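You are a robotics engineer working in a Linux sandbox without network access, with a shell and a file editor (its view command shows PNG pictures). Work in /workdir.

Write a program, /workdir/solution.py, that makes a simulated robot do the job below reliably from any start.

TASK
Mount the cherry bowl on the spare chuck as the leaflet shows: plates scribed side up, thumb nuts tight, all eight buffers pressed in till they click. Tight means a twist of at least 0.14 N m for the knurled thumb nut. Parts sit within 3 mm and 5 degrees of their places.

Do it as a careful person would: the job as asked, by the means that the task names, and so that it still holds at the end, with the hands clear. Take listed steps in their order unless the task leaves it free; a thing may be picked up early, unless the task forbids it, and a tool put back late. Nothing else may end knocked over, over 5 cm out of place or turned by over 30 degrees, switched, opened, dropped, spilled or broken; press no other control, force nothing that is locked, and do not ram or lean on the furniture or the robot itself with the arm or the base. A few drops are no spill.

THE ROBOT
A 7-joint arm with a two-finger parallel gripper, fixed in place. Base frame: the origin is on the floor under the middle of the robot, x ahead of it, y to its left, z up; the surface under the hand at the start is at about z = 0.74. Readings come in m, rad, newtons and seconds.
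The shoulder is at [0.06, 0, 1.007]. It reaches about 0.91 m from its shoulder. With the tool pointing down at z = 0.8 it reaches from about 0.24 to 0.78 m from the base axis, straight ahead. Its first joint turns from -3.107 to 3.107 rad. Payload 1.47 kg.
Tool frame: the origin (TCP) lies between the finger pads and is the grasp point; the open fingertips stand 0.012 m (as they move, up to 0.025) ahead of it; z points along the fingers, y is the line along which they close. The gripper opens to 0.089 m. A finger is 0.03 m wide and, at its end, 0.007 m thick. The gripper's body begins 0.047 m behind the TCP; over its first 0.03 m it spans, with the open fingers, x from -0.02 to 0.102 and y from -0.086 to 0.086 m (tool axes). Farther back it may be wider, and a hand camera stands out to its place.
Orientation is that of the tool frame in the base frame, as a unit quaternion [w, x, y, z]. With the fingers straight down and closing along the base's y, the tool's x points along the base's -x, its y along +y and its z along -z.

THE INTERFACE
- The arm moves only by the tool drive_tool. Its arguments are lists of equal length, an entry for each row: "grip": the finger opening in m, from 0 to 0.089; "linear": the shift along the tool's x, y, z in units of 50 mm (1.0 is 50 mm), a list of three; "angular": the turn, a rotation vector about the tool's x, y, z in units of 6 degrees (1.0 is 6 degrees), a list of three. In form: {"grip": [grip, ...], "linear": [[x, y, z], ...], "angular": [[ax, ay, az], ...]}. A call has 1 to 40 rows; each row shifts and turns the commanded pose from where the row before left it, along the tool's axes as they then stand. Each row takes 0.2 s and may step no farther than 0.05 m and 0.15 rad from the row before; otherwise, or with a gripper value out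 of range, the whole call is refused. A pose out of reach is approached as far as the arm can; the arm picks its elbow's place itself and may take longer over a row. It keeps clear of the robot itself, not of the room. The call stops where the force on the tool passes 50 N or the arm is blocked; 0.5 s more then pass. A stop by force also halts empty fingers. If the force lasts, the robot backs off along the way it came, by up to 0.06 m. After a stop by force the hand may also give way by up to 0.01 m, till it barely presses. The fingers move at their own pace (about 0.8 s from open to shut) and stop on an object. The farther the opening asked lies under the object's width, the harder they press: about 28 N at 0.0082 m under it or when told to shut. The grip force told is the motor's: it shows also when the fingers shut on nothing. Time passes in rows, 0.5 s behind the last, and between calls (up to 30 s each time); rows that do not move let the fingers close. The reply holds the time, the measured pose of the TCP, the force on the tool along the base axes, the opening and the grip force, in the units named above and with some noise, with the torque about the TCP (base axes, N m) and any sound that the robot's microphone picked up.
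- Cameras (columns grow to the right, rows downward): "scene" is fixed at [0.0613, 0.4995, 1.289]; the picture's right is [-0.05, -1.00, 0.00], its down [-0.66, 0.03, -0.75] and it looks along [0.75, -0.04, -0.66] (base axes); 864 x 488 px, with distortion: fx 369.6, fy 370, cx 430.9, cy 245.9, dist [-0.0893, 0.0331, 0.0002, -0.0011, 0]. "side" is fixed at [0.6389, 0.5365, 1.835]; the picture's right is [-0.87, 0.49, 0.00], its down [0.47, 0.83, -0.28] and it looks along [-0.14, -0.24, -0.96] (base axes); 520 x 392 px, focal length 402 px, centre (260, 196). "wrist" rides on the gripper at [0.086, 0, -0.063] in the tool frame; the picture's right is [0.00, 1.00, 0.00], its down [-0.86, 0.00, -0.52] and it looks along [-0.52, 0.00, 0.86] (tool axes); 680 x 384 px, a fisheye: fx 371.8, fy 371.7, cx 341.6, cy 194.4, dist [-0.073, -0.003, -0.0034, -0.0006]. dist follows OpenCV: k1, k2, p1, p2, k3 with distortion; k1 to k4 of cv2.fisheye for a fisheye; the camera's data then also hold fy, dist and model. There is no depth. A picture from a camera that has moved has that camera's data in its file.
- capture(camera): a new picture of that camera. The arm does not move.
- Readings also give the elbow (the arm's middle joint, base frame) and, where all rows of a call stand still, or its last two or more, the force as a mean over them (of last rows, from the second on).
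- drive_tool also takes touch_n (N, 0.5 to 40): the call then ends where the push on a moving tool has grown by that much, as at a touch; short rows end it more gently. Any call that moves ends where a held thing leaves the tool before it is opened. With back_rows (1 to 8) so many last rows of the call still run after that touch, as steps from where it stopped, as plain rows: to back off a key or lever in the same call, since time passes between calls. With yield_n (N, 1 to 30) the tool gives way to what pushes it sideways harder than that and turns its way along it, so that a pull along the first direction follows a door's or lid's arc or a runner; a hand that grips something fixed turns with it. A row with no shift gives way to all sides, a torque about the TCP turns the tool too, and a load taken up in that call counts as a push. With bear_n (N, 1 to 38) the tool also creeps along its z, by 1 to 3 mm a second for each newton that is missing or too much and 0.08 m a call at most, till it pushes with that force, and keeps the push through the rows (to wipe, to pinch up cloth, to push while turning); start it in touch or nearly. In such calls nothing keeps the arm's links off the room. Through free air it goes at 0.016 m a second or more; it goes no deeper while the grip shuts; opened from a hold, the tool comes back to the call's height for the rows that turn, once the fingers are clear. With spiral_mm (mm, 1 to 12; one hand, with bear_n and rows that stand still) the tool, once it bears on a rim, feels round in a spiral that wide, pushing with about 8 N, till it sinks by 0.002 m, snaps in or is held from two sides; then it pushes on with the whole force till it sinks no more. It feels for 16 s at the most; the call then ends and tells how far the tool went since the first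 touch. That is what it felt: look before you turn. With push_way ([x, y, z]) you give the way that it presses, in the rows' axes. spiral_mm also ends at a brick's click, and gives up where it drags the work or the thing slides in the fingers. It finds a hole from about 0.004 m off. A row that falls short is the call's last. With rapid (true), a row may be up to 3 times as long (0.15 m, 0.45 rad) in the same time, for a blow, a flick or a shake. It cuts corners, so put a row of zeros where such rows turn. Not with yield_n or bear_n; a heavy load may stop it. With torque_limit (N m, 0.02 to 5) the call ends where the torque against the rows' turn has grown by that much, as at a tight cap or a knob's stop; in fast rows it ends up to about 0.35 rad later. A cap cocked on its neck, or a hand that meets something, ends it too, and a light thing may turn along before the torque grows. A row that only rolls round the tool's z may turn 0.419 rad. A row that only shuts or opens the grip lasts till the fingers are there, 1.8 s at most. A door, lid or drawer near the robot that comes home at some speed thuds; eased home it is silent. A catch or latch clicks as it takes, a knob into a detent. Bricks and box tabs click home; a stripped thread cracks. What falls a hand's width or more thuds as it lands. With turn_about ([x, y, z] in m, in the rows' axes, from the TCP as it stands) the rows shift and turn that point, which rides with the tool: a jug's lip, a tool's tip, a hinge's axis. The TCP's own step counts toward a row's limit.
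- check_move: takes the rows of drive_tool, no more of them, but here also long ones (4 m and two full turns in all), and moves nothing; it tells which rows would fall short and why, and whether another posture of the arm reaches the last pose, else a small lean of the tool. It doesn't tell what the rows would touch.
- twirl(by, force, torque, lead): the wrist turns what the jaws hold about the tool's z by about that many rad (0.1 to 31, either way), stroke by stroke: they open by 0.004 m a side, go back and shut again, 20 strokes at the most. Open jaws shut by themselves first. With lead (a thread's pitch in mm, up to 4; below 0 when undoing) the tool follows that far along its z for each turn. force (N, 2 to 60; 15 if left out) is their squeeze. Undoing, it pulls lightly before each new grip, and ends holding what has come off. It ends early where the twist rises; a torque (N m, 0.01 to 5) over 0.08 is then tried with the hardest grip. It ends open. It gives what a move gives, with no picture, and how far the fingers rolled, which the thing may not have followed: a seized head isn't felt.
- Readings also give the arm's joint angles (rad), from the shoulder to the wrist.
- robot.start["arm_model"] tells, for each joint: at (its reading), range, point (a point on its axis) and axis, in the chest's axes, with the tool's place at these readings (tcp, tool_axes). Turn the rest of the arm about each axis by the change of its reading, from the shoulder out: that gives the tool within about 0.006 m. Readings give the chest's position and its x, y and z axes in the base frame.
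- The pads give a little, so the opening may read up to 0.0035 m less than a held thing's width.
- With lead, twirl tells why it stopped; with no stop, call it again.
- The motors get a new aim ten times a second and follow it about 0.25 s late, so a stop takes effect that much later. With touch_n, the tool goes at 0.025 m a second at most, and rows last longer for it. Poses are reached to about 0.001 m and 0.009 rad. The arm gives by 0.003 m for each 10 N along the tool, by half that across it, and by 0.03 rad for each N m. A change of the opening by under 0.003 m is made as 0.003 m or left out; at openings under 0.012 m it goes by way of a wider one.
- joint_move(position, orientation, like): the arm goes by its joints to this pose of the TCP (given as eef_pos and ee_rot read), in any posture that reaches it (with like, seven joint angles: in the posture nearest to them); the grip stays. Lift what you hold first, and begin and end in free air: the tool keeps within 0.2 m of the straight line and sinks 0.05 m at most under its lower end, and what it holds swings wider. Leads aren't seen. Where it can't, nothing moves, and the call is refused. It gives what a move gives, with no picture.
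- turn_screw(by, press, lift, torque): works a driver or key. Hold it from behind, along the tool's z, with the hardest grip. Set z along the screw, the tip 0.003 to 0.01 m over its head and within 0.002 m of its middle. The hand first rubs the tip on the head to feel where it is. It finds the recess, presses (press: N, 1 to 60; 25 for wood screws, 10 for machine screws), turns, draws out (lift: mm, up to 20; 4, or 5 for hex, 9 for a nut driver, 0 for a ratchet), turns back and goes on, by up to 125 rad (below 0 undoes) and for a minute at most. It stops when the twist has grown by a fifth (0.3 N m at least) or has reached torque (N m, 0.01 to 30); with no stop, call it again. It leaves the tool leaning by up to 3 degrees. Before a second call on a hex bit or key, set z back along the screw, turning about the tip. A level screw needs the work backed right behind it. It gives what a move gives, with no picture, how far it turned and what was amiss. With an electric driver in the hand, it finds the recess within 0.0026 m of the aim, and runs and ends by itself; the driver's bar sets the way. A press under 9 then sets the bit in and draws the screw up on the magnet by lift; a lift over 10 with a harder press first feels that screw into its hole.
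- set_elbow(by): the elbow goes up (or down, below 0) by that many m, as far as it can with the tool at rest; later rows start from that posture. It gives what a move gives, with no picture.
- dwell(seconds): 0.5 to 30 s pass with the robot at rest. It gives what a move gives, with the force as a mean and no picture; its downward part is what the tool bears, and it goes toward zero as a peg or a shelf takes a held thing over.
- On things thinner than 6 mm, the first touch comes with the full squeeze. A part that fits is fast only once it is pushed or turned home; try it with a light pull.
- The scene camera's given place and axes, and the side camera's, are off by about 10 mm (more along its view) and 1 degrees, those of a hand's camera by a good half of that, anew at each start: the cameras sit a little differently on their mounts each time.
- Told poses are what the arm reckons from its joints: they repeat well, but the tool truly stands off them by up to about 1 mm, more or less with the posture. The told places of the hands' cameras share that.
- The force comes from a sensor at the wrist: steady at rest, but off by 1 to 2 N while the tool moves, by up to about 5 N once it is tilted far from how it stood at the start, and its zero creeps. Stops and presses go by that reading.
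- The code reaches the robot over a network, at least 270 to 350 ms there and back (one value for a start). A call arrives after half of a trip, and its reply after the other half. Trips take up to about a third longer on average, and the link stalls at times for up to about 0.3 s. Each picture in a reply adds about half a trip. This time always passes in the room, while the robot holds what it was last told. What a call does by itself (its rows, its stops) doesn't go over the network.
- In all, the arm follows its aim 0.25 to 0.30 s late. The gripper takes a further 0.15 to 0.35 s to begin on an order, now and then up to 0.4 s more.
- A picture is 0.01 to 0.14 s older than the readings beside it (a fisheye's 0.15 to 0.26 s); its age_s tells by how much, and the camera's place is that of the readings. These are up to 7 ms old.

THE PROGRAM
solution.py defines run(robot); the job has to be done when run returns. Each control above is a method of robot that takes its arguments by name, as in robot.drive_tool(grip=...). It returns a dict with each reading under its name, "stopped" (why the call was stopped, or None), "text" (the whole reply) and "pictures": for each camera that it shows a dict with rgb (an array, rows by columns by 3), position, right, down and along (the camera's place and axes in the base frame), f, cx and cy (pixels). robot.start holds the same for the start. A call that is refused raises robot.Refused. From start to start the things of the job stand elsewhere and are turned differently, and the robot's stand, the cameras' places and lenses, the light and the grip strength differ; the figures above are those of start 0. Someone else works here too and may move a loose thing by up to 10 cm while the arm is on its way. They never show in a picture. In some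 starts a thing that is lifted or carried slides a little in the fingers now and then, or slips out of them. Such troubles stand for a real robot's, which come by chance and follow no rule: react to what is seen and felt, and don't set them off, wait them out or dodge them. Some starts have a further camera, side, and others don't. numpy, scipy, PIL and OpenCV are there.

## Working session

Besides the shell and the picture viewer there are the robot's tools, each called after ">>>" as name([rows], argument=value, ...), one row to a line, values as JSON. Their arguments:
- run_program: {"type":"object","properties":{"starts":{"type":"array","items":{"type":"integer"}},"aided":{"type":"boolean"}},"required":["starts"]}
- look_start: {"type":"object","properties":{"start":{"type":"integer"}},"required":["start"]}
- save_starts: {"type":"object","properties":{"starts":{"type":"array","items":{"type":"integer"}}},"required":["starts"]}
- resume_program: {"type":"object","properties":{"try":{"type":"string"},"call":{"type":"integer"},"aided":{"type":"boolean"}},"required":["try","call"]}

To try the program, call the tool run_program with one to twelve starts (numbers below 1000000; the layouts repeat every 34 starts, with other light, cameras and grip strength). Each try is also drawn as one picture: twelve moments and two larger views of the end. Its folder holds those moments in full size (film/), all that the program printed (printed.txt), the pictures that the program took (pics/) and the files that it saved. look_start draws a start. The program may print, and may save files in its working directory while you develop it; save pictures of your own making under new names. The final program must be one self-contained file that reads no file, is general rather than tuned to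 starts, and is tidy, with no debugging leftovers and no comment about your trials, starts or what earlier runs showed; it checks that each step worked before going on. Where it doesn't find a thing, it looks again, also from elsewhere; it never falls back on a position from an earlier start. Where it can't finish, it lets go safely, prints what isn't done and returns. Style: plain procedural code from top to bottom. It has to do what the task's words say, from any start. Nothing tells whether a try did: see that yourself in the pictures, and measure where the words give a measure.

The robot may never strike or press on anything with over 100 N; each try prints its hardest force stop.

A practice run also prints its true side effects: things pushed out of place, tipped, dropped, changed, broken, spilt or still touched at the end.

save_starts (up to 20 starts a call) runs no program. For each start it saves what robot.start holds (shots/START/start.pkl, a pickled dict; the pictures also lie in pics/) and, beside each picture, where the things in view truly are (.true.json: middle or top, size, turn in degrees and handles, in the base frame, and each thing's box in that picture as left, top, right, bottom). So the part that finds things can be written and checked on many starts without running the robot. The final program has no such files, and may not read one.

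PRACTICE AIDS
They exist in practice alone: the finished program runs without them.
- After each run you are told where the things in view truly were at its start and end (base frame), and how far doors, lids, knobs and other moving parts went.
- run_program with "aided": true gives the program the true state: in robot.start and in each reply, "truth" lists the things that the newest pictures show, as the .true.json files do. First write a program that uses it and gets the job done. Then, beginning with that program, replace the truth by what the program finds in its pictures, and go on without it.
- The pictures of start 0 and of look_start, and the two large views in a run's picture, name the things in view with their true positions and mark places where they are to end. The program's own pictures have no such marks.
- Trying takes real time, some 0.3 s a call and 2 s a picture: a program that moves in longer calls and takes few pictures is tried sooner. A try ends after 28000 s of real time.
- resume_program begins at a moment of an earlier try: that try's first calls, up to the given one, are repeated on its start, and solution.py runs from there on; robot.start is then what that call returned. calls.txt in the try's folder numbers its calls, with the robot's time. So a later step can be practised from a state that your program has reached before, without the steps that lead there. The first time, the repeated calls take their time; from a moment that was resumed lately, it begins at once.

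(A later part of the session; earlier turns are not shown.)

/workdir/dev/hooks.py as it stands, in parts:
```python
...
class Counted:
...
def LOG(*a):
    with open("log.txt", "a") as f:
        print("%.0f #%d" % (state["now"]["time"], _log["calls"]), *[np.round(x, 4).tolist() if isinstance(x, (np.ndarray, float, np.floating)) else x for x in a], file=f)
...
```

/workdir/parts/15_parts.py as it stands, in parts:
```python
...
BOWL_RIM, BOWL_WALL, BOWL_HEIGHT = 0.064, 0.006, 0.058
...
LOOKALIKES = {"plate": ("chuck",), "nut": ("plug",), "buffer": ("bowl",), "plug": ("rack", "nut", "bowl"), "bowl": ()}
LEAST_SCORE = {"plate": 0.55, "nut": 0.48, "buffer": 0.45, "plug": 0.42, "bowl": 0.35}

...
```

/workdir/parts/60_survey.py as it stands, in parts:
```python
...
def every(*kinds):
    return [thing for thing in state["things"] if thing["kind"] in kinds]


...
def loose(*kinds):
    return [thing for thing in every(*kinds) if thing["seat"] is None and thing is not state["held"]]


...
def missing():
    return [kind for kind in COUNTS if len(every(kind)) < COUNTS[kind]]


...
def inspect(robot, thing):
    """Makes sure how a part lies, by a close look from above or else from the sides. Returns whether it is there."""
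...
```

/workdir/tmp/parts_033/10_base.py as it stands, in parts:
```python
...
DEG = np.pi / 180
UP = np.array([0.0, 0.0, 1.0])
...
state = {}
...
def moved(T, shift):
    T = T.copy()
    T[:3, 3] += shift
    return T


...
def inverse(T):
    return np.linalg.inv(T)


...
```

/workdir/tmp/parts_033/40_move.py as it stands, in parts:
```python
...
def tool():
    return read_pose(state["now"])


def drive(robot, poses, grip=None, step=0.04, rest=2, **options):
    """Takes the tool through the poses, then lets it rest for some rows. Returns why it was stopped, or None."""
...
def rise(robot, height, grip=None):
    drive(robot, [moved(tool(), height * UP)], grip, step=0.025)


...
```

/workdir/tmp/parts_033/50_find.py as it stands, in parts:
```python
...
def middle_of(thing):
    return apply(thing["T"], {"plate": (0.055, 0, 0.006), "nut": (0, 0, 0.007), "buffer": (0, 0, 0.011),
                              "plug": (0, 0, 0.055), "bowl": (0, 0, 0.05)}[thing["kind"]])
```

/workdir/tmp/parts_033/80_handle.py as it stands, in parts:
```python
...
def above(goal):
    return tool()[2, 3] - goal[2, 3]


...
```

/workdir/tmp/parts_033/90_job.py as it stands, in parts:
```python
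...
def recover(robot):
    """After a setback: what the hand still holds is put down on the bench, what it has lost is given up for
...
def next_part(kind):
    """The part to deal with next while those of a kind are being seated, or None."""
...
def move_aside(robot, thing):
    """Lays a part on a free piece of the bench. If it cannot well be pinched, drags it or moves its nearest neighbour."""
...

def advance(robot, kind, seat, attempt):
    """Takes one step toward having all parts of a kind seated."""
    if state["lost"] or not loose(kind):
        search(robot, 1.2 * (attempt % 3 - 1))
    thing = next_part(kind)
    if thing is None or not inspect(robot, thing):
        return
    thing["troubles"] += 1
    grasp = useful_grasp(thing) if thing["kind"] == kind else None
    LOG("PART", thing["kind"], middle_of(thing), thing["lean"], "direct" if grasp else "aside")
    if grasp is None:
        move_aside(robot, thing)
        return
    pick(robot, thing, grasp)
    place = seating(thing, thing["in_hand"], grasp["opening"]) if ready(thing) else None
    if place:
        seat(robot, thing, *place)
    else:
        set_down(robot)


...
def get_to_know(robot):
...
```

```bash
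cd /workdir; cat parts/70_grasp.py parts/80_handle.py
```

```text
# ---------------------------------------------------------------- choosing a grasp

def seat_pose(kind, k):
    """Where the k-th part of a kind belongs."""
    chuck = every("chuck")[0]["T"]
    if kind == "plate":
        return chuck @ flat(0, 0, 0, k * np.pi / 2)
    if kind == "nut":
        return seat_pose("plate", k) @ pose(plate_holes()[0])
    if kind == "buffer":
        return seat_pose("plate", k // 2) @ pose(plate_holes()[2 + k % 2])
    return chuck @ pose((0, 0, PLATE_THICK if kind == "bowl" else BORE_FLOOR))


def free_seats(kind):
    return [k for k in range(COUNTS[kind]) if all(thing["seat"] != k for thing in every(kind))]


def pinch(place, yaw, tilt, width):
    """Tool pose at which the fingers, shut to width, reach down to place: by the middle of their ends
    when upright, by their lower corners when tilted."""
    T = hand((0, 0, 0), yaw, tilt)
    tip = apply(T, (-0.015 * np.clip(tilt / (30 * DEG), -1, 1), 0, tip_reach(width)))
    tip[2] = apply(T, (-0.015 * np.sign(tilt), 0, tip_reach(width)))[2]
    return moved(T, place - tip)


def make_grasp(T, width, tilt, cost, back=UP, roll=0.0):
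    """A grasp: the tool's pose, the width held, how the hand is turned for setting the part down, and the way back."""
    lay = pose(turn=(roll * DEG, 0, 0)) @ hand((0, 0, 0), 0, tilt * DEG)
    return {"tool": T, "width": width, "lay": lay, "cost": cost, "back": back}


def useful_pinches(thing):
    """Grasps that take a part to its seat if it lies ready, or else turn it toward lying ready."""
    kind, T, lean = thing["kind"], thing["T"], thing["lean"]
    width, yaws = WIDTHS[kind], np.arange(0, 360, 15) * DEG

    def low(point, height=0.0015):
        return apply(T, point) * [1, 1, 0] + (BENCH + height) * UP

    if kind == "plate":
        tilts = {0: [(0, 0)], 180: [(62, -50), (55, -57)]}.get(lean, [])
        return [make_grasp(pinch(low((0.0538, 0, 0)), yaw_of(T) + side, tilt * DEG, width), width, lay, 0)
                for side in (-np.pi / 2, np.pi / 2) for tilt, lay in tilts]
    if lean == 0 and kind != "buffer":
        place = low((0, 0, 0), {"nut": 0.003, "plug": 0.05, "bowl": 0.0485}[kind])
        return [make_grasp(pinch(place, yaw, 0, width), width, 0, 0) for yaw in yaws]
    if kind == "bowl" and T[2, 2] < 0:
        return [make_grasp(T @ pose(turn=(np.pi, 0, 0)) @ pinch(0.06 * way(yaw) - 0.013 * UP, yaw + side, tilt * DEG, BOWL_WALL),
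                           BOWL_WALL, lay, cost)
                for yaw in yaws for side in (-np.pi / 2, np.pi / 2) for tilt, lay, cost in ((-57, 76, 0), (-47, 80, 0.3))]
    if lean is None or kind == "bowl":
        return []
    if lean == 90:
        to_foot, start = np.arctan2(-T[1, 2], -T[0, 2]), 0.035 if kind == "plug" else 0
        return [make_grasp(pinch(low((0, 0, start + along)), to_foot, tilt * DEG, width), width,
                           tilt if kind == "buffer" else tilt - 90, cost)
                for tilt, along, cost in ((64, 0.0125, 0.05), (58, 0.0135, 0), (52, 0.0155, 0.1), (45, 0.018, 0.3))]
    place = low((0, 0, 0), 0.02 if kind == "plug" else 0.0015)
    return [make_grasp(pinch(place + 0.01 * way(yaw), yaw, -10 * DEG, width), width, 66, 0) for yaw in yaws]


def rough_pinches(thing):
    """Grasps that do for moving a part, however it lies. The hand comes in along its fingers. A plate that stands
    on edge is taken by its faces and set down aslant, so that it comes to lie."""
    kind, T, middle, ways = thing["kind"], thing["T"], middle_of(thing), []
    if kind == "plate":
        face = T if T[2, 2] > 0 else T @ FLIP
        ways = [(face @ flat(*(0.0538 * way(off) + height * UP), off + side), WIDTHS[kind], 3 * abs(off) + 100 * height, 0)
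                for off in np.array([0, -12, 12]) * DEG for side in (-np.pi / 2, np.pi / 2) for height in (0.0015, 0.005)]
        edge = flat(0, 0, 0, np.arctan2(-face[0, 2], face[1, 2])) @ pose(turn=(np.arcsin(face[2, 2]), 0, 0))
        pads = apply(T, [r * way(off * DEG) + PLATE_THICK / 2 * UP for r in (0.038, 0.055, 0.072) for off in (-30, 0, 30)])
        ways += [(moved(edge, pad) @ flat(0, 0, -0.008, yaw), PLATE_THICK, 30 * apart(pad, middle), 40)
                 for pad in pads for yaw in (0, np.pi) if face[2, 2] < 0.6 and pad[2] > middle[2] - 0.005]
    elif kind == "bowl":
        ways = [(T @ flat(0, 0, 0.0485, yaw), WIDTHS[kind], 0, 0) for yaw in np.arange(0, 360, 15) * DEG]
    else:
        for turn in np.arange(0, 360, 15) * DEG:
            yaw = np.arctan2(T[1, 2], T[0, 2]) + turn
            spread = (apply(T, outline_points(kind)) - middle) @ way(yaw + np.pi / 2)
            place = middle + (spread.max() + spread.min()) / 2 * way(yaw + np.pi / 2)
            askew = 0.8 * np.hypot(T[0, 2], T[1, 2]) * abs(np.sin(2 * turn)) + 50 * (np.ptp(spread) - WIDTHS[kind])
            ways += [(flat(*(place + aside * way(yaw))[:2], max(place[2] - depth, BENCH + 0.0015), yaw), np.ptp(spread),
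                      askew + 50 * abs(aside) - 100 * depth, 0)
                     for aside, depth in ((0, 0.007), (0, 0.004), (-0.01, 0.007), (0.01, 0.007))]
    found = []
    for frame, width, cost, roll in ways:
        for tilt in (0, -20, 15, 30, 45, 56, 64) if width < 0.065 else ():
            goal = frame @ pinch((0, 0, 0), 0, tilt * DEG, width)
            found.append(make_grasp(goal, width, tilt, cost + abs(tilt) * DEG + 1 - abs(goal[2, 2]), -goal[:3, 2], roll))
    return found


def way_out(thing):
    """The shift that draws a part out from under the chuck's jaws and plates; none if it is not under them."""
    points = apply(thing["T"], outline_points(thing["kind"])) - every("chuck")[0]["T"][:3, 3]
    radii = np.hypot(*points[points[:, 2] < -0.01, :2].T)
    depth = PLATE_OUTER + 0.01 - radii[radii > 0.035].min(initial=1)
    return way(np.arctan2(*points.mean(0)[1::-1])) * np.clip(depth, 0, 0.05) + 0.004 * UP * (depth > 0)


def failures(thing, grasp):
    """How often a grasp much like this one has failed on a part."""
    return sum(np.abs((grasp["tool"] - old) * [1, 1, 1, 20]).max() < 0.2 for old in thing["tried"])


def feasible(thing, options):
    """Those of the grasps that are in reach and clear and have not failed twice, each with its opening, best first."""
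    options = [option for option in options if failures(thing, option) < 2]
    found, out, solid_list = [], way_out(thing), obstacles(thing)
    for millimetres in {round(option["width"] / 0.002) * 2 for option in options}:
        group = [option for option in options if round(option["width"] / 0.002) * 2 == millimetres]
        paths = [[moved(option["tool"], shift) for shift in (0 * UP, out, 0.02 * option["back"], 0.04 * option["back"])]
                 for option in group]
        for spare, extra in ((14, 0), (7, 0.8)):
            opening = (millimetres + spare) * MM
            costs = rate(paths, hand_points(opening, False), 0.001, solid_list)
            found += [{**option, "opening": opening, "cost": option["cost"] + cost + extra + 2 * failures(thing, option)}
                      for option, cost in zip(group, costs) if cost < np.inf]
    return sorted(found, key=lambda option: option["cost"])


def seating(thing, in_hand, opening):
    """The best free seat for a part held like this: its number and the part's pose there; None if there is none."""
    kind = thing["kind"]
    short = 0.0046 if kind == "buffer" else 0.0005
    spins = [0] if kind == "plate" else np.arange(0, 360, 15) * DEG
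    options = [(k, seat_pose(kind, k) @ flat(0, 0, 0, spin)) for k in free_seats(kind) for spin in spins]
    paths = [[moved(T @ inverse(in_hand), rise * UP) for rise in (short, 0.015, 0.03)] for _, T in options]
    costs = rate(paths, hand_points(opening, False), 0.0003, obstacles(thing))
    costs += [2 * apart(middle_of({**thing, "T": T}), middle_of(thing)) for _, T in options]
    return options[costs.argmin()] if costs.min() < np.inf else None


def useful_grasp(thing):
    """The best of the useful grasps that can be carried out, or None."""
    for grasp in feasible(thing, useful_pinches(thing))[:4]:
        if not ready(thing) or seating(thing, inverse(grasp["tool"]) @ thing["T"], grasp["opening"]):
            return grasp
    return None


def back_off(kind):
    """How far the hand draws back from a part that it has set down and that may tip over."""
    return 0.11 if kind == "bowl" else 0.06


def resting_pose(thing):
    """The tool's pose that lays the held part on a free piece of the bench near by, if possible so that it
    can be given a useful grasp there. None if there is no room."""
    kind, grasp, others = thing["kind"], thing["grasp"], obstacles(thing)
    size, chuck = {"plate": 0.06, "bowl": 0.064, "plug": 0.035}.get(kind, 0.015), every("chuck")[0]["T"][:3, 3]
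    spots = apply(state["bench"], grid(np.arange(-0.18, 0.17, 0.03), np.arange(-0.39, 0.43, 0.03), [0]))
    reach = np.linalg.norm((spots - state["model"]["point"][0])[:, :2], axis=1)
    room = distances(spots, others) - size
    good = (room > 0.008) & (reach > 0.3) & (reach < 0.66) & (np.linalg.norm((spots - chuck)[:, :2], axis=1) > 0.135 + size)
    costs = 3 * np.linalg.norm(spots - middle_of(thing), axis=1) + 4 * np.abs(reach - 0.5) - 15 * np.minimum(room, 0.06)
    order, fallback = [k for k in np.argsort(costs) if good[k]], None
    laid = lifted(grasp["lay"], 0, hand_points(grasp["width"]))
    laid = moved(laid, -apply(laid @ thing["in_hand"], outline_points(kind)).mean(0) * [1, 1, 0])
    slant = np.arccos(np.clip((laid @ thing["in_hand"])[2, 2], -1, 1)) / DEG
    lean = next((lean for lean in (0, 90, 180) if abs(slant - lean) < 25), None)
    for batch in (order[:8], order[8:40:2], order[40::4]):
        options = [(costs[k], flat(*spots[k, :2], 0, yaw) @ laid) for k in batch for yaw in np.arange(0, 360, 20) * DEG]
        if not options:
            continue
        paths = [[moved(T, 0.001 * UP), T @ pose((0, 0, -back_off(kind)))] for _, T in options]
        totals = [cost for cost, _ in options] + rate(paths, hand_points(grasp["opening"], False), 0.004, others)
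        for k in np.argsort(totals)[:(totals < np.inf).sum()][:60]:
            goal = options[k][1]
            fallback = goal if fallback is None else fallback
            next_grasp = useful_grasp({**thing, "T": goal @ thing["in_hand"], "lean": lean})
            if next_grasp and next_grasp["cost"] < 1:
                return goal
    return fallback


# ---------------------------------------------------------------- taking and putting

def push_down(robot, force, rows=8, **options):
    """Bears straight down with a force for a moment."""
    return drive(robot, [], rest=rows, bear_n=force, push_way=(-tool()[2, :3]).tolist(), **options)


def above(goal):
    return tool()[2, 3] - goal[2, 3]


def pick(robot, thing, grasp):
    """Takes a part up; one that lies ready after a last look at it from close by."""
    kind, goal = thing["kind"], grasp["tool"]
    thing["tried"].append(goal)
    travel(robot, moved(goal, 0.04 * grasp["back"]), grasp["opening"])
    thing["sure"], view = False, ready(thing) and snap(robot)
    if view and not hidden(view, middle_of(thing) + rings([(SIZES[kind] / 2, 0)], 6), obstacles(thing)):
        found, score = fit_resting(view, kind, thing["T"], (8, 4, 2))
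        shift = apart(middle_of({**thing, "T": found}), middle_of(thing))
        LOG("hover", kind, shift * 1000, score)
        if score < 0.3 or shift > 4 * MM:
            raise Setback("the %s is not where it was" % kind)
        goal, thing["T"] = found @ inverse(thing["T"]) @ goal, found
    if drive(robot, [goal], touch_n=4) and miss(goal) > 3 * MM:
        raise Setback("the fingers met something on their way to the %s" % kind)
    drive(robot, [], 0, rest=1)
    drive(robot, [], rest=2)
    if not holding() or not min(WIDTHS[kind], grasp["width"]) - 0.009 < state["now"]["finger_gap"] < grasp["width"] + 0.004:
        drive(robot, [], grasp["opening"], rest=1)
        raise Setback("the fingers did not shut on the %s" % kind)
    thing.update(in_hand=inverse(tool()) @ thing["T"], grasp=grasp)
    thing["in_hand"][1, 3] = (inverse(goal) @ thing["T"])[1, 3]
    state["held"] = thing
    out = moved(tool(), way_out(thing))
    if drive(robot, [out, moved(out, 0.02 * UP)], step=0.008, touch_n=20):
        release(robot, thing["T"])
        raise Setback("the %s did not come free" % kind)
    thing["tried"] = []


def release(robot, T, seat=None, back=0.045 * UP):
    """Opens the fingers and draws the hand back, leaving the held part at T."""
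    thing, state["held"] = state["held"], None
    thing.update(T=T, seat=seat, range=np.inf)
    drive(robot, [], thing["grasp"]["opening"], rest=1)
    drive(robot, [moved(tool(), back)], step=0.015)


def set_down(robot):
    """Lowers the held part till it touches a free piece of the bench, or, if there is none, what is under it."""
    thing = state["held"]
    goal = resting_pose(thing)
    if goal is None:
        goal = moved(tool(), -lowest(tool(), hand_points(thing["grasp"]["width"])) * UP)
    else:
        travel(robot, moved(goal, 0.018 * UP))
    drive(robot, [moved(goal, -0.004 * UP)], step=0.003, touch_n=2)
    thing["sure"] = ready(thing)
    if thing["kind"] == "plate":
        thing["grasp"]["opening"] = max(thing["grasp"]["opening"], OPEN * (thing["lean"] == 180))
    release(robot, tool() @ thing["in_hand"], back=-back_off(thing["kind"]) * tool()[:3, 2])


def drag_plan(thing):
    """Where to set the shut fingertips on a part, and the shift that draws it toward free room and easy reach.
    None if there is no way to."""
    kind, middle, others, shell = thing["kind"], middle_of(thing), obstacles(thing), outline_points(thing["kind"])
    length, leads = (0.06, (0.25, 0)) if kind == "plate" else (0.024, (-0.15, 0))
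    top, options = middle * [1, 1, 0] + apply(thing["T"], shell)[:, 2].max() * UP, []
    for shift in rings([(length, 0)], 18):
        room = clearance(np.array([moved(thing["T"], k * shift / 3) for k in range(4)]), shell, others)
        reach = apart(middle + shift, state["model"]["point"][0])
        if room[1:].min() > min(room[0], 0.003) and on_bench(middle + 2 * shift):
            cost = 60 * max(reach - 0.55, 0.35 - reach, 0) - 100 * min(room[-1], 0.03)
            options += [(cost + abs(side) / 4 + tilt + choice, pinch(top + lead * shift, bearing(middle) + side, tilt, 0), shift)
                        for side, tilt, _ in grid(np.arange(-150, 180, 30), [0, 20, 35, 45, 55], [0]) * DEG
                        for choice, lead in enumerate(leads)]
    if not options:
        return None
    paths = [[T, moved(T, 0.03 * UP), moved(T, shift)] for _, T, shift in options]
    costs = [cost for cost, _, _ in options] + rate(paths, hand_points(0), 0.001, others)
    return options[costs.argmin()][1:] if costs.min() < np.inf else None


def drag(robot, thing, start, shift):
    """Draws a part over the bench under the shut fingertips."""
    LOG("NOTE drag", thing["kind"], shift, start[:3, 2])
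    travel(robot, moved(start, 0.025 * UP), 0)
    thing["sure"] = False
    if not drive(robot, [moved(start, -0.006 * UP)], step=0.003, touch_n=2) or above(start) > 0.004:
        raise Setback("the fingertips did not find the %s" % thing["kind"])
    push_down(robot, 5, 4)
    drive(robot, [moved(tool(), shift)], step=0.004, rest=0, bear_n=5, push_way=(-tool()[2, :3]).tolist())
    rise(robot, 0.04)
    thing["T"] = moved(thing["T"], shift)


# ---------------------------------------------------------------- seating the parts

def fit_at_heights(robot, kind, T, spread, heights, frame=np.eye(4)):
    """Pose and score of a part near T, in a new picture, trying it at several heights above that."""
    view = snap(robot)
    fits = [fit_part(view, kind, moved(T, height * UP), spread, (9, 5, 3, 2), frame) for height in heights]
    return max(fits, key=lambda one: one[1] - 20 * np.linalg.norm((one[0] - T)[:3, 3]))


def check_grip(robot):
    """Looks at the held plate or nut, which may have slid down in the fingers, and corrects its pose in the hand."""
    thing = state["held"]
    kind, T = thing["kind"], tool() @ thing["in_hand"]
    spread = (0.003, 0.001, 0.002, 0.01, 0.04, 0.06) if kind == "plate" else (0.0005, 0, 0.002, 0, 0, 0)
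    found, score = fit_at_heights(robot, kind, T, spread, (0, -0.003, -0.006), tool())
    LOG("grip", kind, (inverse(tool()) @ found - thing["in_hand"])[:3, 3] * 1000, turn_of(inverse(T) @ found) / DEG, score)
    if score > 0.45:
        thing["in_hand"] = inverse(tool()) @ found


def insert(robot, T, start, depth):
    """Lowers the held part toward its pose T, from a start height, till it is no more than depth above it.
    Returns the tool's pose at which it would be home."""
    thing = state["held"]
    travel(robot, moved(T @ inverse(thing["in_hand"]), start * UP))
    for _ in range(2):
        if thing["kind"] in ("plate", "nut"):
            check_grip(robot)
        goal = T @ inverse(thing["in_hand"])
        drive(robot, [moved(goal, (start - 0.002) * UP)], rest=3)
        drive(robot, [moved(goal, -0.003 * UP)], step=0.003, touch_n=4)
        LOG("touch", (tool() - goal)[:3, 3] * 1000)
        push_down(robot, 5, yield_n=1.5)
        LOG("bear", (tool() - goal)[:3, 3] * 1000)
        if above(goal) > depth:
            push_down(robot, 8, 5, spiral_mm=4)
            LOG("spiral", (tool() - goal)[:3, 3] * 1000)
        if above(goal) <= depth:
            return goal
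        rise(robot, start - above(goal) + 0.002)
    raise Setback("the %s would not go in" % thing["kind"])


def check_seated(robot, thing, spread, heights=(0,)):
    """Looks whether a part is on its seat, and returns how far it is above it. If it is not, it counts as loose again."""
    kind, T = thing["kind"], thing["T"]
    found, score = fit_at_heights(robot, kind, T, spread, heights)
    LOG("seated", kind, (found - T)[:3, 3] * 1000, turn_of(inverse(T) @ found) / DEG, score)
    if score < 0.35 or apart(found[:3, 3], T[:3, 3]) > 4.5 * MM or np.linalg.norm(turn_of(inverse(T) @ found)) > 12 * DEG:
        unseat(thing)
    return found[2, 3] - T[2, 3]


def unseat(thing):
    thing.update(seat=None, slack=False, lean=None, sure=False)
    raise Setback("the %s is not on its seat" % thing["kind"])


def seat_plate(robot, thing, k, T):
    insert(robot, T, 0.03, 0.0025)
    release(robot, T, k)
    if check_seated(robot, thing, (0.001, 0.001, 0.002, 0.02, 0.02, 0.02)) > 3.5 * MM:
        unseat(thing)


def run_down(robot, goal):
    """Turns the nut between the fingers till the twist rises to the torque for tight. Returns whether it did."""
    for _ in range(5):
        state["now"] = robot.twirl(by=24, force=15, torque=NUT_TORQUE, lead=NUT_PITCH)
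        if state["now"]["stopped"] or above(goal) < -4 * MM:
            break
    LOG("nut", (tool() - goal)[:3, 3] * 1000)
    return "rose to the torque" in state["now"]["text"]


def seat_nut(robot, thing, k, T):
    goal = insert(robot, T, 0.018, 0.0074)
    state["held"] = None
    thing.update(T=T, seat=k, slack=True)
    for _ in range(4):
        tight = run_down(robot, goal)
        drive(robot, [], thing["grasp"]["opening"], rest=1)
        rise(robot, 0.04 - above(goal))
        height = check_seated(robot, thing, (0.0005, 0.0005, 0.002, 0, 0, 0), (0, 0.0035, 0.007))
        if tight and height < 2.5 * MM:
            thing["slack"] = False
            return
        LOG("NOTE nut again", tight, height)
        drive(robot, [moved(tool(), (height - above(goal)) * UP)], touch_n=4)
        if tight:
            state["now"] = robot.twirl(by=-3, force=40, lead=-NUT_PITCH)
    raise Failed("a thumb nut did not run down tight")


def seat_buffer(robot, thing, k, T):
    clicks = state["clicks"]
    insert(robot, T, 0.018, 0.0055)
    release(robot, T, k)
    thing.update(slack=state["clicks"] == clicks, troubles=0)
    check_seated(robot, thing, (0.001, 0.001, 0.004, 0.04, 0.04, 0))


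def press_in(robot, buffer):
    """Presses on a buffer's top with the shut fingertips, harder and harder, till it clicks."""
    buffer["troubles"] += 1
    if buffer["troubles"] > 3:
        raise Failed("a buffer did not click in")
    options = [pinch(apply(buffer["T"], (0, 0, 0.022)), yaw, 0, 0) for yaw in np.arange(0, 360, 15) * DEG]
    goal = options[rate([[option] for option in options], hand_points(0), 0.002, obstacles(buffer)).argmin()]
    travel(robot, moved(goal, 0.016 * UP), 0)
    clicks = state["clicks"]
    drive(robot, [moved(goal, -0.003 * UP)], step=0.003, touch_n=3)
    LOG("top", (tool() - goal)[:3, 3] * 1000)
    for force in (15, 26, 38):
        if state["clicks"] == clicks:
            push_down(robot, force)
            LOG("press", force, (tool() - goal)[:3, 3] * 1000, state["clicks"] - clicks)
    if state["clicks"] == clicks:
        drive(robot, [moved(tool(), -0.005 * UP)], step=0.0005, touch_n=9)
        LOG("NOTE press more", (tool() - goal)[:3, 3] * 1000, state["clicks"] - clicks)
    buffer["slack"] = state["clicks"] == clicks
    rise(robot, 0.045)
    check_seated(robot, buffer, (0.0003, 0.0003, 0.004, 0, 0, 0))


def seat_plug(robot, thing, k, T):
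    insert(robot, T, 0.028, 0.003)
    push_down(robot, 15, yield_n=2)
    push_down(robot, 1, 4, yield_n=1)
    release(robot, T, k)
    view = snap(robot)
    pad = colours(view, project(view, apply(T, rings([(0.004, 0.07), (0.011, 0.07)], 12))))["dark"].mean()
    LOG("pad", pad)
    if pad < 0.6:
        unseat(thing)


def seat_bowl(robot, thing, k, T):
    insert(robot, T, 0.045, 0.003)
    push_down(robot, 15, yield_n=2)
    push_down(robot, 1, 4, yield_n=1)
    release(robot, T, k)
    if check_seated(robot, thing, (0.002, 0.002, 0.004, 0, 0, 0)) > 5 * MM:
        unseat(thing)
```

```bash
cd /workdir; cat parts/40_move.py; cat dev/hooks.py dev/nuttest.py dev/full.py; cat S LL
```

```text
# ---------------------------------------------------------------- moving

def read_pose(reading):
    return pose(reading["eef_pos"], Rotation.from_quat(np.roll(reading["ee_rot"], -1)).as_rotvec())


def tool():
    return read_pose(state["now"])


def drive(robot, poses, grip=None, step=0.04, rest=2, **options):
    """Takes the tool through the poses, then lets it rest for some rows. Returns why it was stopped, or None."""
    if grip is not None:
        state["grip"] = float(grip)
    rows, last = [], tool()
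    for goal in poses:
        change = inverse(last) @ goal
        count = int(np.ceil(max(np.linalg.norm(change[:3, 3]) / step, np.linalg.norm(turn_of(change)) / 0.14, 1e-9)))
        stages = [between(last, goal, k / count) for k in range(count + 1)]
        rows += [inverse(a) @ b for a, b in zip(stages, stages[1:])]
        last = goal
    rows += [np.eye(4)] * rest
    for part in np.array_split(rows, -(-len(rows) // 40)):
        state["now"] = robot.drive_tool(grip=[state["grip"]] * len(part),
                                        linear=[(row[:3, 3] / 0.05).tolist() for row in part],
                                        angular=[(turn_of(row) / (6 * DEG)).tolist() for row in part], **options)
        state["clicks"] += "heard: snap" in state["now"]["text"]
        if state["held"] and not holding():
            raise Setback("the %s slipped out of the fingers" % state["held"]["kind"])
        if state["now"]["stopped"] or "out of reach" in state["now"]["text"]:
            return state["now"]["stopped"] or "out of reach"
    return None


def holding():
    now = state["now"]
    return now["finger_gap"] > 0.003 and now["gripper_force"] > 8 and "left the tool" not in now["text"]


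def miss(goal):
    """How far the tool is from a pose, a turn counted at a lever of 50 mm."""
    change = inverse(tool()) @ goal
    return max(np.linalg.norm(change[:3, 3]), 0.05 * np.linalg.norm(turn_of(change)))


def route(goal, bulge, height, spacing, points, solid_list):
    """Poses from above the tool to above a goal, as a move by the joints would go but for a bulge sideways.
    Each is lifted to a height and clear of the solids. None if they cannot be."""
    q_from, q_to = postures([tool(), goal])[0]
    q_from[6] += 2 * np.pi * round((state["now"]["joint angles"][6] - q_from[6]) / (2 * np.pi))
    sweep = np.abs((q_to - q_from) * [0.6, 0.6, 0.1, 0.5, 0.2, 0.25, 0.13]).max() + 2.5 * np.linalg.norm(bulge)
    shares = np.linspace(0, 1, int(sweep / spacing) + 2)
    poses = arm_frames(q_from + np.outer(shares, q_to - q_from))[2]
    poses[0], poses[-1] = tool(), goal
    poses[:, :3, 3] += np.outer(4 * shares * (1 - shares), bulge)
    rises = height - lowest(poses, points)
    poses[:, 2, 3] += rises if state["held"] else np.maximum(rises, 0)
    poses[[0, -1], 2, 3] = np.maximum(poses[[0, -1], 2, 3], [tool()[2, 3], goal[2, 3]])
    left = np.arange(len(poses))
    for _ in range(40):
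        lack = 0.01 - clearance(poses[left], points, solid_list)
        left = left[lack > 0]
        if not len(left):
            levels = np.pad(poses[:, 2, 3], 1, "edge")
            poses[:, 2, 3] = np.max([levels[:-2], levels[1:-1], levels[2:]], 0)
            return poses
        poses[left, 2, 3] += np.maximum(lack[lack > 0], 0.004)
    return None


def route_cost(poses, solid_list):
    """Grows with a route's length, with the poses that the arm may not reach, and with how far a held part
    would fall and what it would fall on."""
    q, room = postures(poses)
    if arm_clearance(q, solid_list).min() < 0.008 or np.abs(np.diff(q[1:], axis=0)).max(initial=0) > 1.5:
        return np.inf
    costs = 0.02 + 3 * (room < 0) + np.maximum(poses[:, 2, 3] - BENCH - 0.25, 0)
    if state["held"]:
        load = poses @ state["held"]["in_hand"]
        outline = outline_points(state["held"]["kind"])
        under = apply(load, outline.mean(0, keepdims=True))[:, 0] * [1, 1, 0] + BENCH * UP
        crowded = distances(under, solid_list) < 1.5 * SIZES[state["held"]["kind"]]
        costs += lowest(load, outline) + 0.05 * crowded + 3 * ~on_bench(under)
    return costs.sum()


def travel(robot, goal, grip=None):
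    """Goes to a pose in free air, over or round what stands in the way. A part is carried low and slowly.
    Where the goal is close beside something, the hand feels its way down."""
    points, solid_list = hand_points(max(state["now"]["finger_gap"], grip or 0)), obstacles()
    height, spacing = (0.02, 0.018) if state["held"] else (0.085, 0.032)
    best, least = None, np.inf
    for bulge in np.vstack([np.zeros(3), rings([(0.07, 0), (0.15, 0)], 8), rings([(0.1, 0.15)], 4)]):
        poses = route(goal, bulge, height, spacing, points, solid_list)
        cost = np.inf if poses is None else route_cost(poses, solid_list)
        if cost < least:
            best, least = poses, cost
        if least < 2 and not state["held"]:
            break
    if best is None:
        raise Setback("there was no clear way for the arm")
    LOG("route", len(best), least)
    tight = clearance(goal[None], points, solid_list)[0] < 0.008
    stopped = drive(robot, [best[0], *best, best[-1], best[-1] if tight else goal], grip, step=1.5 * spacing, rest=3)
    if stopped in (None, "out of reach") and miss(goal) > 2 * MM and min(miss(goal), miss(best[-1])) < 0.03:
        stopped = drive(robot, [goal], rest=3, touch_n=6)
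    if miss(goal) > 4 * MM:
        raise Setback("the arm did not get to its goal (%s)" % stopped)


def rise(robot, height, grip=None):
    drive(robot, [moved(tool(), height * UP)], grip, step=0.025)


def draw_back(robot):
    drive(robot, [moved(tool() @ pose((0, 0, -0.03)), 0.01 * UP)], step=0.02)


def raise_elbow(robot):
    """Brings an elbow that has drifted sideways back up, if there is room for that here."""
    now, solid_list, points = state["now"], obstacles(), hand_points(OPEN)
    q = np.linspace(now["joint angles"], postures([tool()])[0][0], 15)
    poses = arm_frames(q)[2]
    if (abs(q[0, 2] - q[-1, 2]) > 0.35 and lowest(poses, points).min() > 0.05
            and min(clearance(poses, points, solid_list).min(), arm_clearance(q, solid_list).min()) > 0.025):
        with suppress(robot.Refused):
            state["now"] = robot.joint_move(position=list(now["eef_pos"]), orientation=list(now["ee_rot"]),
                                            like=q[-1].tolist())


def unwind(robot):
    """Where the shoulder has turned far round, goes high up and turns it back there."""
    if abs(state["now"]["joint angles"][2]) > 1.2:
        q = [[bearing(tool()[:3, 3]), 0.1, 0, 1.9, 0, 1.1, postures([tool()])[0][0, 6]]]
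        LOG("NOTE unwind")
        with suppress(Setback):
            travel(robot, arm_frames(np.array(q))[2][0])
        raise_elbow(robot)


def rate(paths, points, margin, solid_list):
    """A cost for each path of tool poses, from the joints' room and the clearance of the arm and of the hand's
    points; infinite where one of them is lacking, or where the way up from its last pose is not free."""
    paths = np.array(paths)
    costs = np.zeros(len(paths))
    for k in range(paths.shape[1]):
        left = np.flatnonzero(costs < np.inf)
        if len(left):
            poses = paths[left, k]
            q, room = postures(poses)
            clear = np.minimum(clearance(poses, points, solid_list, k == paths.shape[1] - 1), arm_clearance(q, solid_list) - 0.01)
            effort = np.abs(q - state["now"]["joint angles"]) @ [0.05, 0, 0, 0, 0.05, 0, 0.05]
            cost = effort + 2 * np.maximum(0.3 - room, 0) + 200 * np.maximum(margin + 5 * MM - clear, 0)
            possible = (room > 0) & (clear > margin) & (lowest(poses, points) > 0)
            costs[left] = np.maximum(costs[left], np.where(possible, cost, np.inf))
    return costs


def snap(robot):
    picture = robot.capture(camera="wrist")["pictures"]["wrist"]
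    return make_view(picture, tool(), state["now"]["finger_gap"])


def look_at(robot, target, distance, yaw=None, tilts=(30, 15, 45, 0), ignored=None):
    """A picture of a point, from a side where nothing hides it (near yaw, if that is given); None if it is out
    of reach. The camera looks straight down when the hand's tilt is 30 degrees."""
    unwind(robot)
    hiding = obstacles(ignored)
    points, paths, costs = hand_points(OPEN), [], []
    for choice, tilt in enumerate(tilts):
        for turn in np.arange(0, 360, 15) * DEG:
            T = hand((0, 0, 0), turn + (yaw or 0), tilt * DEG)
            eye = T @ state["mount"]
            sight = target - np.outer(np.linspace(0.02, distance, 25), eye[:3, 2])
            paths.append([lifted(moved(T, sight[-1] - eye[:3, 3]), 0.085, points)])
            hidden = np.clip(1.5 - distances(sight, hiding, False).min() / 0.01, 0, 2)
            costs.append(0.1 * choice + 3 * hidden + (0 if yaw is None else 2 * abs(wrap(turn))))
    costs = costs + rate(paths, points, 0.015, obstacles())
    for k in np.argsort(costs)[:(costs < np.inf).sum()][:13:6]:
        try:
            travel(robot, paths[k][0], OPEN)
        except Setback as setback:
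            LOG("SETBACK look", setback)
            draw_back(robot)
            continue
        raise_elbow(robot)
        return snap(robot)
    return None

import pickle as _pk, time as _time, traceback as _tb, os as _os
_log = {"n": 0, "calls": 0}
_snap0, _drive0 = snap, drive
class Counted:
    def __init__(self, robot):
        self._r = robot; self.start = robot.start; self.Refused = robot.Refused
    def __getattr__(self, name):
        f = getattr(self._r, name)
        def call(**k):
            try:
                r = f(**k)
            except self.Refused as e:
                LOG("NOTE refused", name, str(e)[:150]); raise
            _log["calls"] += 1
            if name not in ("capture",):
                extra = [l[:200] for l in r["text"].split("\n") if not l.startswith(("stops so far", "time", "eef", "ee_", "contact", "moment", "finger_gap", "gripper", "joint", "elbow", "chest", "mean force"))]
                o = {a: (np.round(b, 3).tolist() if not isinstance(b, bool) else b) for a, b in k.items() if a not in ("grip", "linear", "angular")}
                LOG("  ", name[:5], len(k.get("grip", [])), o or "", r.get("eef_pos"), "F", r.get("contact_force"), "M", r.get("moment"), "gap", r.get("finger_gap"), r.get("gripper_force"), "q", np.round(r.get("joint angles", 0), 1).tolist(), extra or "")
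            return r
        return call
def snap(robot):
    r = robot.capture(camera="wrist"); w = r["pictures"]["wrist"]
    _log["n"] += 1
    _pk.dump(dict(pic=w, tool=tool(), gap=state["now"]["finger_gap"], truth=r.get("truth"), mount=state["mount"], state=_plain()), open("v%03d.pkl" % _log["n"], "wb"))
    LOG("snap", _log["n"])
    return make_view(w, tool(), state["now"]["finger_gap"])
def _plain():
    s = dict(state); s["now"] = {k: v for k, v in state["now"].items() if k != "pictures"}
    return s
def LOG(*a):
    with open("log.txt", "a") as f:
        print("%.0f #%d" % (state["now"]["time"], _log["calls"]), *[np.round(x, 4).tolist() if isinstance(x, (np.ndarray, float, np.floating)) else x for x in a], file=f)
def CHECK(name=""):
    _pk.dump(dict(state=_plain(), log=dict(_log)), open("c%04d.pkl" % _log["calls"], "wb")); LOG("CHECKPOINT", name)
def RESUME(robot, path):
    d = _pk.load(open(path, "rb")); state.update(clicks=0); state.update(d["state"]); _log.update(d["log"])
    if "eef_pos" in robot.start: state["now"] = robot.start
exec(open("/workdir/dev/full.py").read())
_seat_nut0 = seat_nut
def seat_nut(robot, thing, k, T):
    _seat_nut0(robot, thing, k, T)
    if _log.get("nuttest"): return
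    _log["nuttest"] = 1
    goal = T @ inverse(thing["in_hand"])
    drive(robot, [moved(tool(), -above(goal) * UP)], touch_n=4)
    drive(robot, [], 0, rest=1); drive(robot, [], rest=3)
    start, m0, curve = tool(), state["now"]["moment"][2], []
    for j in range(1, 15):
        robot_r = robot.drive_tool(grip=[0] * 3, linear=[[0, 0, 0]] * 3, angular=[[0, 0, -0.012 / (6 * DEG)], [0, 0, 0], [0, 0, 0]])
        state["now"] = robot_r
        curve.append((round(float(turn_of(inverse(start) @ tool())[2]), 3), round(robot_r["moment"][2] - m0, 2)))
    LOG("NOTE undo", max(abs(c[1]) for c in curve), [c[1] for c in curve], curve[-1][0])
    drive(robot, [], thing["grasp"]["opening"], rest=1)
    LOG("NOTE retight", run_down(robot, goal))
    drive(robot, [], thing["grasp"]["opening"], rest=1)
    rise(robot, 0.04 - above(goal))
_run0, _know0 = run, get_to_know
def get_to_know(robot):
    if robot.start["time"] > 0:
        import glob as _g
        paths = [l.strip() for l in open("/workdir/dev/resume.txt") if l.strip()]
        path = min(paths, key=lambda p: np.abs(np.array(_pk.load(open(p, "rb"))["state"]["now"]["eef_pos"]) - robot.start["eef_pos"]).max())
        RESUME(robot, path); LOG("RESUMED", path)
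    else:
        _know0(robot)
def run(robot):
    _run0(Counted(robot))
#!/usr/bin/env python3
import sys,glob,re,os
pats=sys.argv[1:] or [sorted(glob.glob('/workdir/runs/*'))[-1].split('/')[-1][:3]]
ds=[d for d in sorted(glob.glob('/workdir/runs/*')) if any((p.split('-')[0]<=os.path.basename(d)[:3]<=p.split('-')[-1]) for p in pats)]
for d in ds:
    if not os.path.exists(d+'/log.txt'): print(d,'no log'); continue
    L=open(d+'/log.txt').read().split('\n'); out=[]; n={'direct':0,'aside':0,'spiral':0}; sn=0
    for l in L:
        w=l.split()
        if len(w)<3: continue
        h=w[1]; nums=[float(x) for x in re.findall(r'-?\d+\.?\d*(?:e-\d+)?',' '.join(w[3:]))] if w[2] in('grip','seated','hover') else []
        if w[2]=='snap': sn=w[3]
        if w[2]=='PART': n[w[-1]]=n.get(w[-1],0)+1
        if w[2]=='spiral': n['spiral']+=1
        if w[2]=='counts':
            if re.findall(r'\d+',' '.join(w[3:]))!=['4','4','8','1','1']: out.append(' '.join(w[2:]))
        if w[2] in('SETBACK','NO','NOTE'): out.append(h+' v%s '%sn+' '.join(w[3 if w[2]!='NO' else 2:])[:90])
        if w[2]=='grip' and nums[-1]>0.35 and (max(map(abs,nums[:3]))>2.5 or max(map(abs,nums[3:6]))>3): out.append(h+' v%s grip %s %s'%(sn,w[3],[round(x,1) for x in nums]))
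        if w[2]=='seated' and (nums[-1]<0.4 or max(map(abs,nums[:3]))>3): out.append(h+' v%s seated %s %s'%(sn,w[3],[round(x,1) for x in nums]))
        if 'heard' in l and 'snap' not in l.split('heard')[1][:12]: out.append(h+' '+l[l.index('heard'):][:40])
        if 'passed its limit' in l or 'blocked' in l or 'out of reach' in l: out.append(h+' v%s '%sn+l[l.index("['") if "['" in l else l.index('["') if '["' in l else 0:][:90]) if w[2]!='SETBACK' else 0
        if 'Error' in l or 'Failed' in l and 'raise' not in l: out.append(l[:150])
    last=[l for l in L if re.match(r'\d+ #',l)][-1].split()
    print(os.path.basename(d),last[0],last[1],n,open(d+'/printed.txt').read().strip().split('\n')[-1][:80] if os.path.exists(d+'/printed.txt') else '')
    m=int(os.environ.get('N',8))
    for o in out[:m]: print('     ',o)
    if len(out)>m: print('      ... %d more'%(len(out)-m))
#!/bin/bash
# LL run from to
d=$(ls -d /workdir/runs/$1* | head -1)
sed -e 's/; the commanded pose[^]]*//' -e 's/ M \[[^]]*\]//' -e 's/: the force on the tool changed by as much as was asked/ TOUCH/' -e "s/, 'push_way': \[[^]]*\]//" -e 's/  */ /g' $d/log.txt | { [ -n "$Q" ] && cat || sed -e 's/ q \[[^]]*\]//'; } | awk -v a=$2 -v b=$3 '{split($2,n,"#"); if (n[2]>=a && n[2]<=b) print}' | grep -v CHECKP | cut -c1-${W:-200}
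```

```bash
cd /workdir; cp -r parts tmp/parts_038
python3 - <<'E'
import re
def sub(f,a,b):
    s=open(f).read(); assert s.count(a)==1,(f,a,s.count(a)); open(f,'w').write(s.replace(a,b))
sub('parts/15_parts.py','"plug": 0.42, "bowl": 0.35}','"plug": 0.55, "bowl": 0.35}')
sub('parts/70_grasp.py','''    can be given a useful grasp there. None if there is no room."""''','''    can be given a useful grasp there. None if there is no room. The bowl is taken right off its old place
    while a part is missing."""''')
sub('parts/70_grasp.py','''    costs = 3 * np.linalg.norm(spots - middle_of(thing), axis=1) + 4 * np.abs(reach - 0.5) - 15 * np.minimum(room, 0.06)
''','''    carried = np.linalg.norm(spots - middle_of(thing), axis=1)
    costs = 3 * carried + 4 * np.abs(reach - 0.5) - 15 * np.minimum(room, 0.06)
    if kind == "bowl" and missing():
        costs += 3 * (carried < 2.2 * BOWL_RIM)
''')
sub('parts/90_job.py','''def advance(robot, kind, seat, attempt):''','''def uncover(robot):
    """Moves the loose bowl, as a part that does not show anywhere may lie under it."""
    for bowl in loose("bowl"):
        if inspect(robot, bowl):
            LOG("NOTE uncover")
            state["lost"] = dict(bowl)
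            move_aside(robot, bowl)


def advance(robot, kind, seat, attempt):''')
sub('parts/90_job.py','''    thing = next_part(kind)
    if thing is None or''','''    thing = next_part(kind)
    if thing is None and attempt % 2:
        uncover(robot)
    if thing is None or''')
E
cat > dev/nut2.py <<'E'
exec(open("/workdir/dev/full.py").read())
def run(robot):
    global free_seats
    robot = Counted(robot)
    get_to_know(robot)
    def until(kind, seat):
        for attempt in range(12):
            if any(p["seat"] is not None for p in every(kind)): return
            try: advance(robot, kind, seat, attempt)
            except Setback as e: LOG("SETBACK", e); recover(robot)
    until("plate", seat_plate)
    k = [p["seat"] for p in every("plate") if p["seat"] is not None][0]
    fs = free_seats
    free_seats = lambda kind: [k] if kind == "nut" else fs(kind)
    until("nut", seat_nut)
    thing = [p for p in every("nut") if p["seat"] is not None][0]
    goal = thing["T"] @ inverse(thing["in_hand"])
    drive(robot, [moved(tool(), -above(goal) * UP)], touch_n=4)
    raw = robot._r
    def moment(n):
        return float(np.mean([raw.drive_tool(grip=[0], linear=[[0, 0, 0]], angular=[[0, 0, 0]])["moment"][2] for _ in range(n)]))
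    for torque in (None, 0.22, 0.22, 0.3, 0.3, 0.3, 0.4, 0.55):
        text = ""
        if torque:
            state["now"] = robot.twirl(by=-2, force=40, lead=-1)
            state["now"] = robot.twirl(by=24, force=15, torque=torque, lead=1)
            text = " | ".join(l[:200] for l in state["now"]["text"].split("\n") if not l.startswith(("stops so far", "time", "eef", "ee_", "contact", "moment", "finger_gap", "gripper", "joint", "elbow", "chest", "mean force")))
        drive(robot, [], 0, rest=1); drive(robot, [], rest=3)
        gf = state["now"]["gripper_force"]
        m0, curve = moment(16), []
        for j in range(10):
            state["now"] = raw.drive_tool(grip=[0] * 3, linear=[[0, 0, 0]] * 3, angular=[[0, 0, -0.015 / (6 * DEG)], [0, 0, 0], [0, 0, 0]])
            curve.append(round(moment(9) - m0, 2))
        LOG("NOTE undo", torque, gf, curve, text)
        drive(robot, [], thing["grasp"]["opening"], rest=1)
    rise(robot, 0.05)
E
./build.sh dev/nut2.py; grep -h -i twirl runs/038*117*/log.txt | cut -c1-420 | sed -e 's/ q \[[^]]*\]//' | head -8; cat dev/t14.py | head -40
```

```text
440 #149    twirl 0 {'by': 24, 'force': 15, 'torque': 0.22, 'lead': 1.0} [0.5044, 0.0025, 0.8476] F [0.1, -1.0, -0.1] M [0.17, 0.04, 0.0] gap 0.0324 0.0 ['fingers rolled: 16.93', 'strokes: 6']
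500 #150    twirl 0 {'by': 24, 'force': 15, 'torque': 0.22, 'lead': 1.0} [0.5044, 0.0029, 0.8453] F [-0.2, -1.4, -0.6] M [0.22, -0.03, 0.02] gap 0.0324 0.0 ['fingers rolled: 15.533', 'strokes: 6']
560 #151    twirl 0 {'by': 24, 'force': 15, 'torque': 0.22, 'lead': 1.0} [0.5035, 0.0033, 0.843] F [0.0, -1.6, -0.4] M [0.24, 0.01, 0.01] gap 0.0324 0.1 ['fingers rolled: 13.666', 'strokes: 8', 'stopped: the twist at the wrist rose to the torque asked for']
664 #173    twirl 0 {'by': 24, 'force': 15, 'torque': 0.22, 'lead': 1.0} [0.5043, 0.0028, 0.8429] F [0.3, -1.1, -0.9] M [0.18, 0.05, 0.0] gap 0.0328 0.0 ['fingers rolled: 5.48', 'strokes: 6', 'stopped: the twist at the wrist rose to the torque asked for']
747 #189    twirl 0 {'by': 24, 'force': 15, 'torque': 0.22, 'lead': 1.0} [0.4645, -0.0371, 0.8505] F [0.4, -1.0, -0.8] M [0.17, 0.06, 0.0] gap 0.0324 0.0 ['fingers rolled: 16.057', 'strokes: 6']
806 #190    twirl 0 {'by': 24, 'force': 15, 'torque': 0.22, 'lead': 1.0} [0.464, -0.0367, 0.8477] F [-0.1, -1.1, -0.9] M [0.18, 0.0, 0.01] gap 0.0324 0.1 ['fingers rolled: 15.708', 'strokes: 6']
867 #191    twirl 0 {'by': 24, 'force': 15, 'torque': 0.22, 'lead': 1.0} [0.4639, -0.0369, 0.8465] F [-0.2, -1.2, -0.9] M [0.2, -0.02, 0.01] gap 0.0328 0.1 ['fingers rolled: 5.411', 'strokes: 4', 'stopped: the twist at the wrist rose to the torque asked for']
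1009 #230    twirl 0 {'by': 24, 'force': 15, 'torque': 0.22, 'lead': 1.0} [0.5439, -0.0369, 0.85] F [0.3, -1.6, -0.6] M [0.25, 0.05, 0.0] gap 0.0324 0.1 ['fingers rolled: 20.769', 'strokes: 7']
exec(open('/workdir/dev/load.py').read())
import re,os
def events(kinds,pats=('02[4-9]','03')):
    ev=[]
    for d in sorted(sum([glob.glob(f'/workdir/runs/{p}*') for p in pats],[])):
        run=os.path.basename(d)
        if not os.path.exists(d+'/log.txt'): continue
        L=[l.split() for l in open(d+'/log.txt') if len(l.split())>3]; sn=[]
        for i,w in enumerate(L):
            if w[2]=='snap': sn.append(int(w[3]))
            if w[2]=='LOCATE' and w[3] in kinds and '[' in ' '.join(w):
                l=' '.join(w); p=np.array(eval(l[l.index('['):l.index(']')+1]))
                nxt=[x for x in L[i+1:i+40] if x[2] in('PART','SETBACK','LOCATE')][:2]
                lab='?'
                if nxt and nxt[0][2]=='PART' and nxt[0][3]==w[3]:
                    lab='bad' if len(nxt)>1 and nxt[1][2]=='SETBACK' and ('shut' in nxt[1] or 'where' in nxt[1]) else 'ok'
                ev.append(dict(run=run,ns=sn[-4:],kind=w[3],score=float(w[4]),lean=w[5],p=p,tilt=float(w[-1]),lab=lab))
    return ev
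def setup(e):
    v=sv(e['run'],e['ns'][-1]); c=np.array([v['cx'],v['cy']])
    th=min(loose(e['kind']),key=lambda t:np.linalg.norm(project(v,middle_of(t))-c)); place=middle_of(th)
    views=[lv(e['run'],n) for n in e['ns']]
    def off(v):
        C=camera_pose(v); return np.linalg.norm(np.cross(place-C[:3,3],C[:3,2]))
    return [v for v in views if off(v)<0.06],th,place
```

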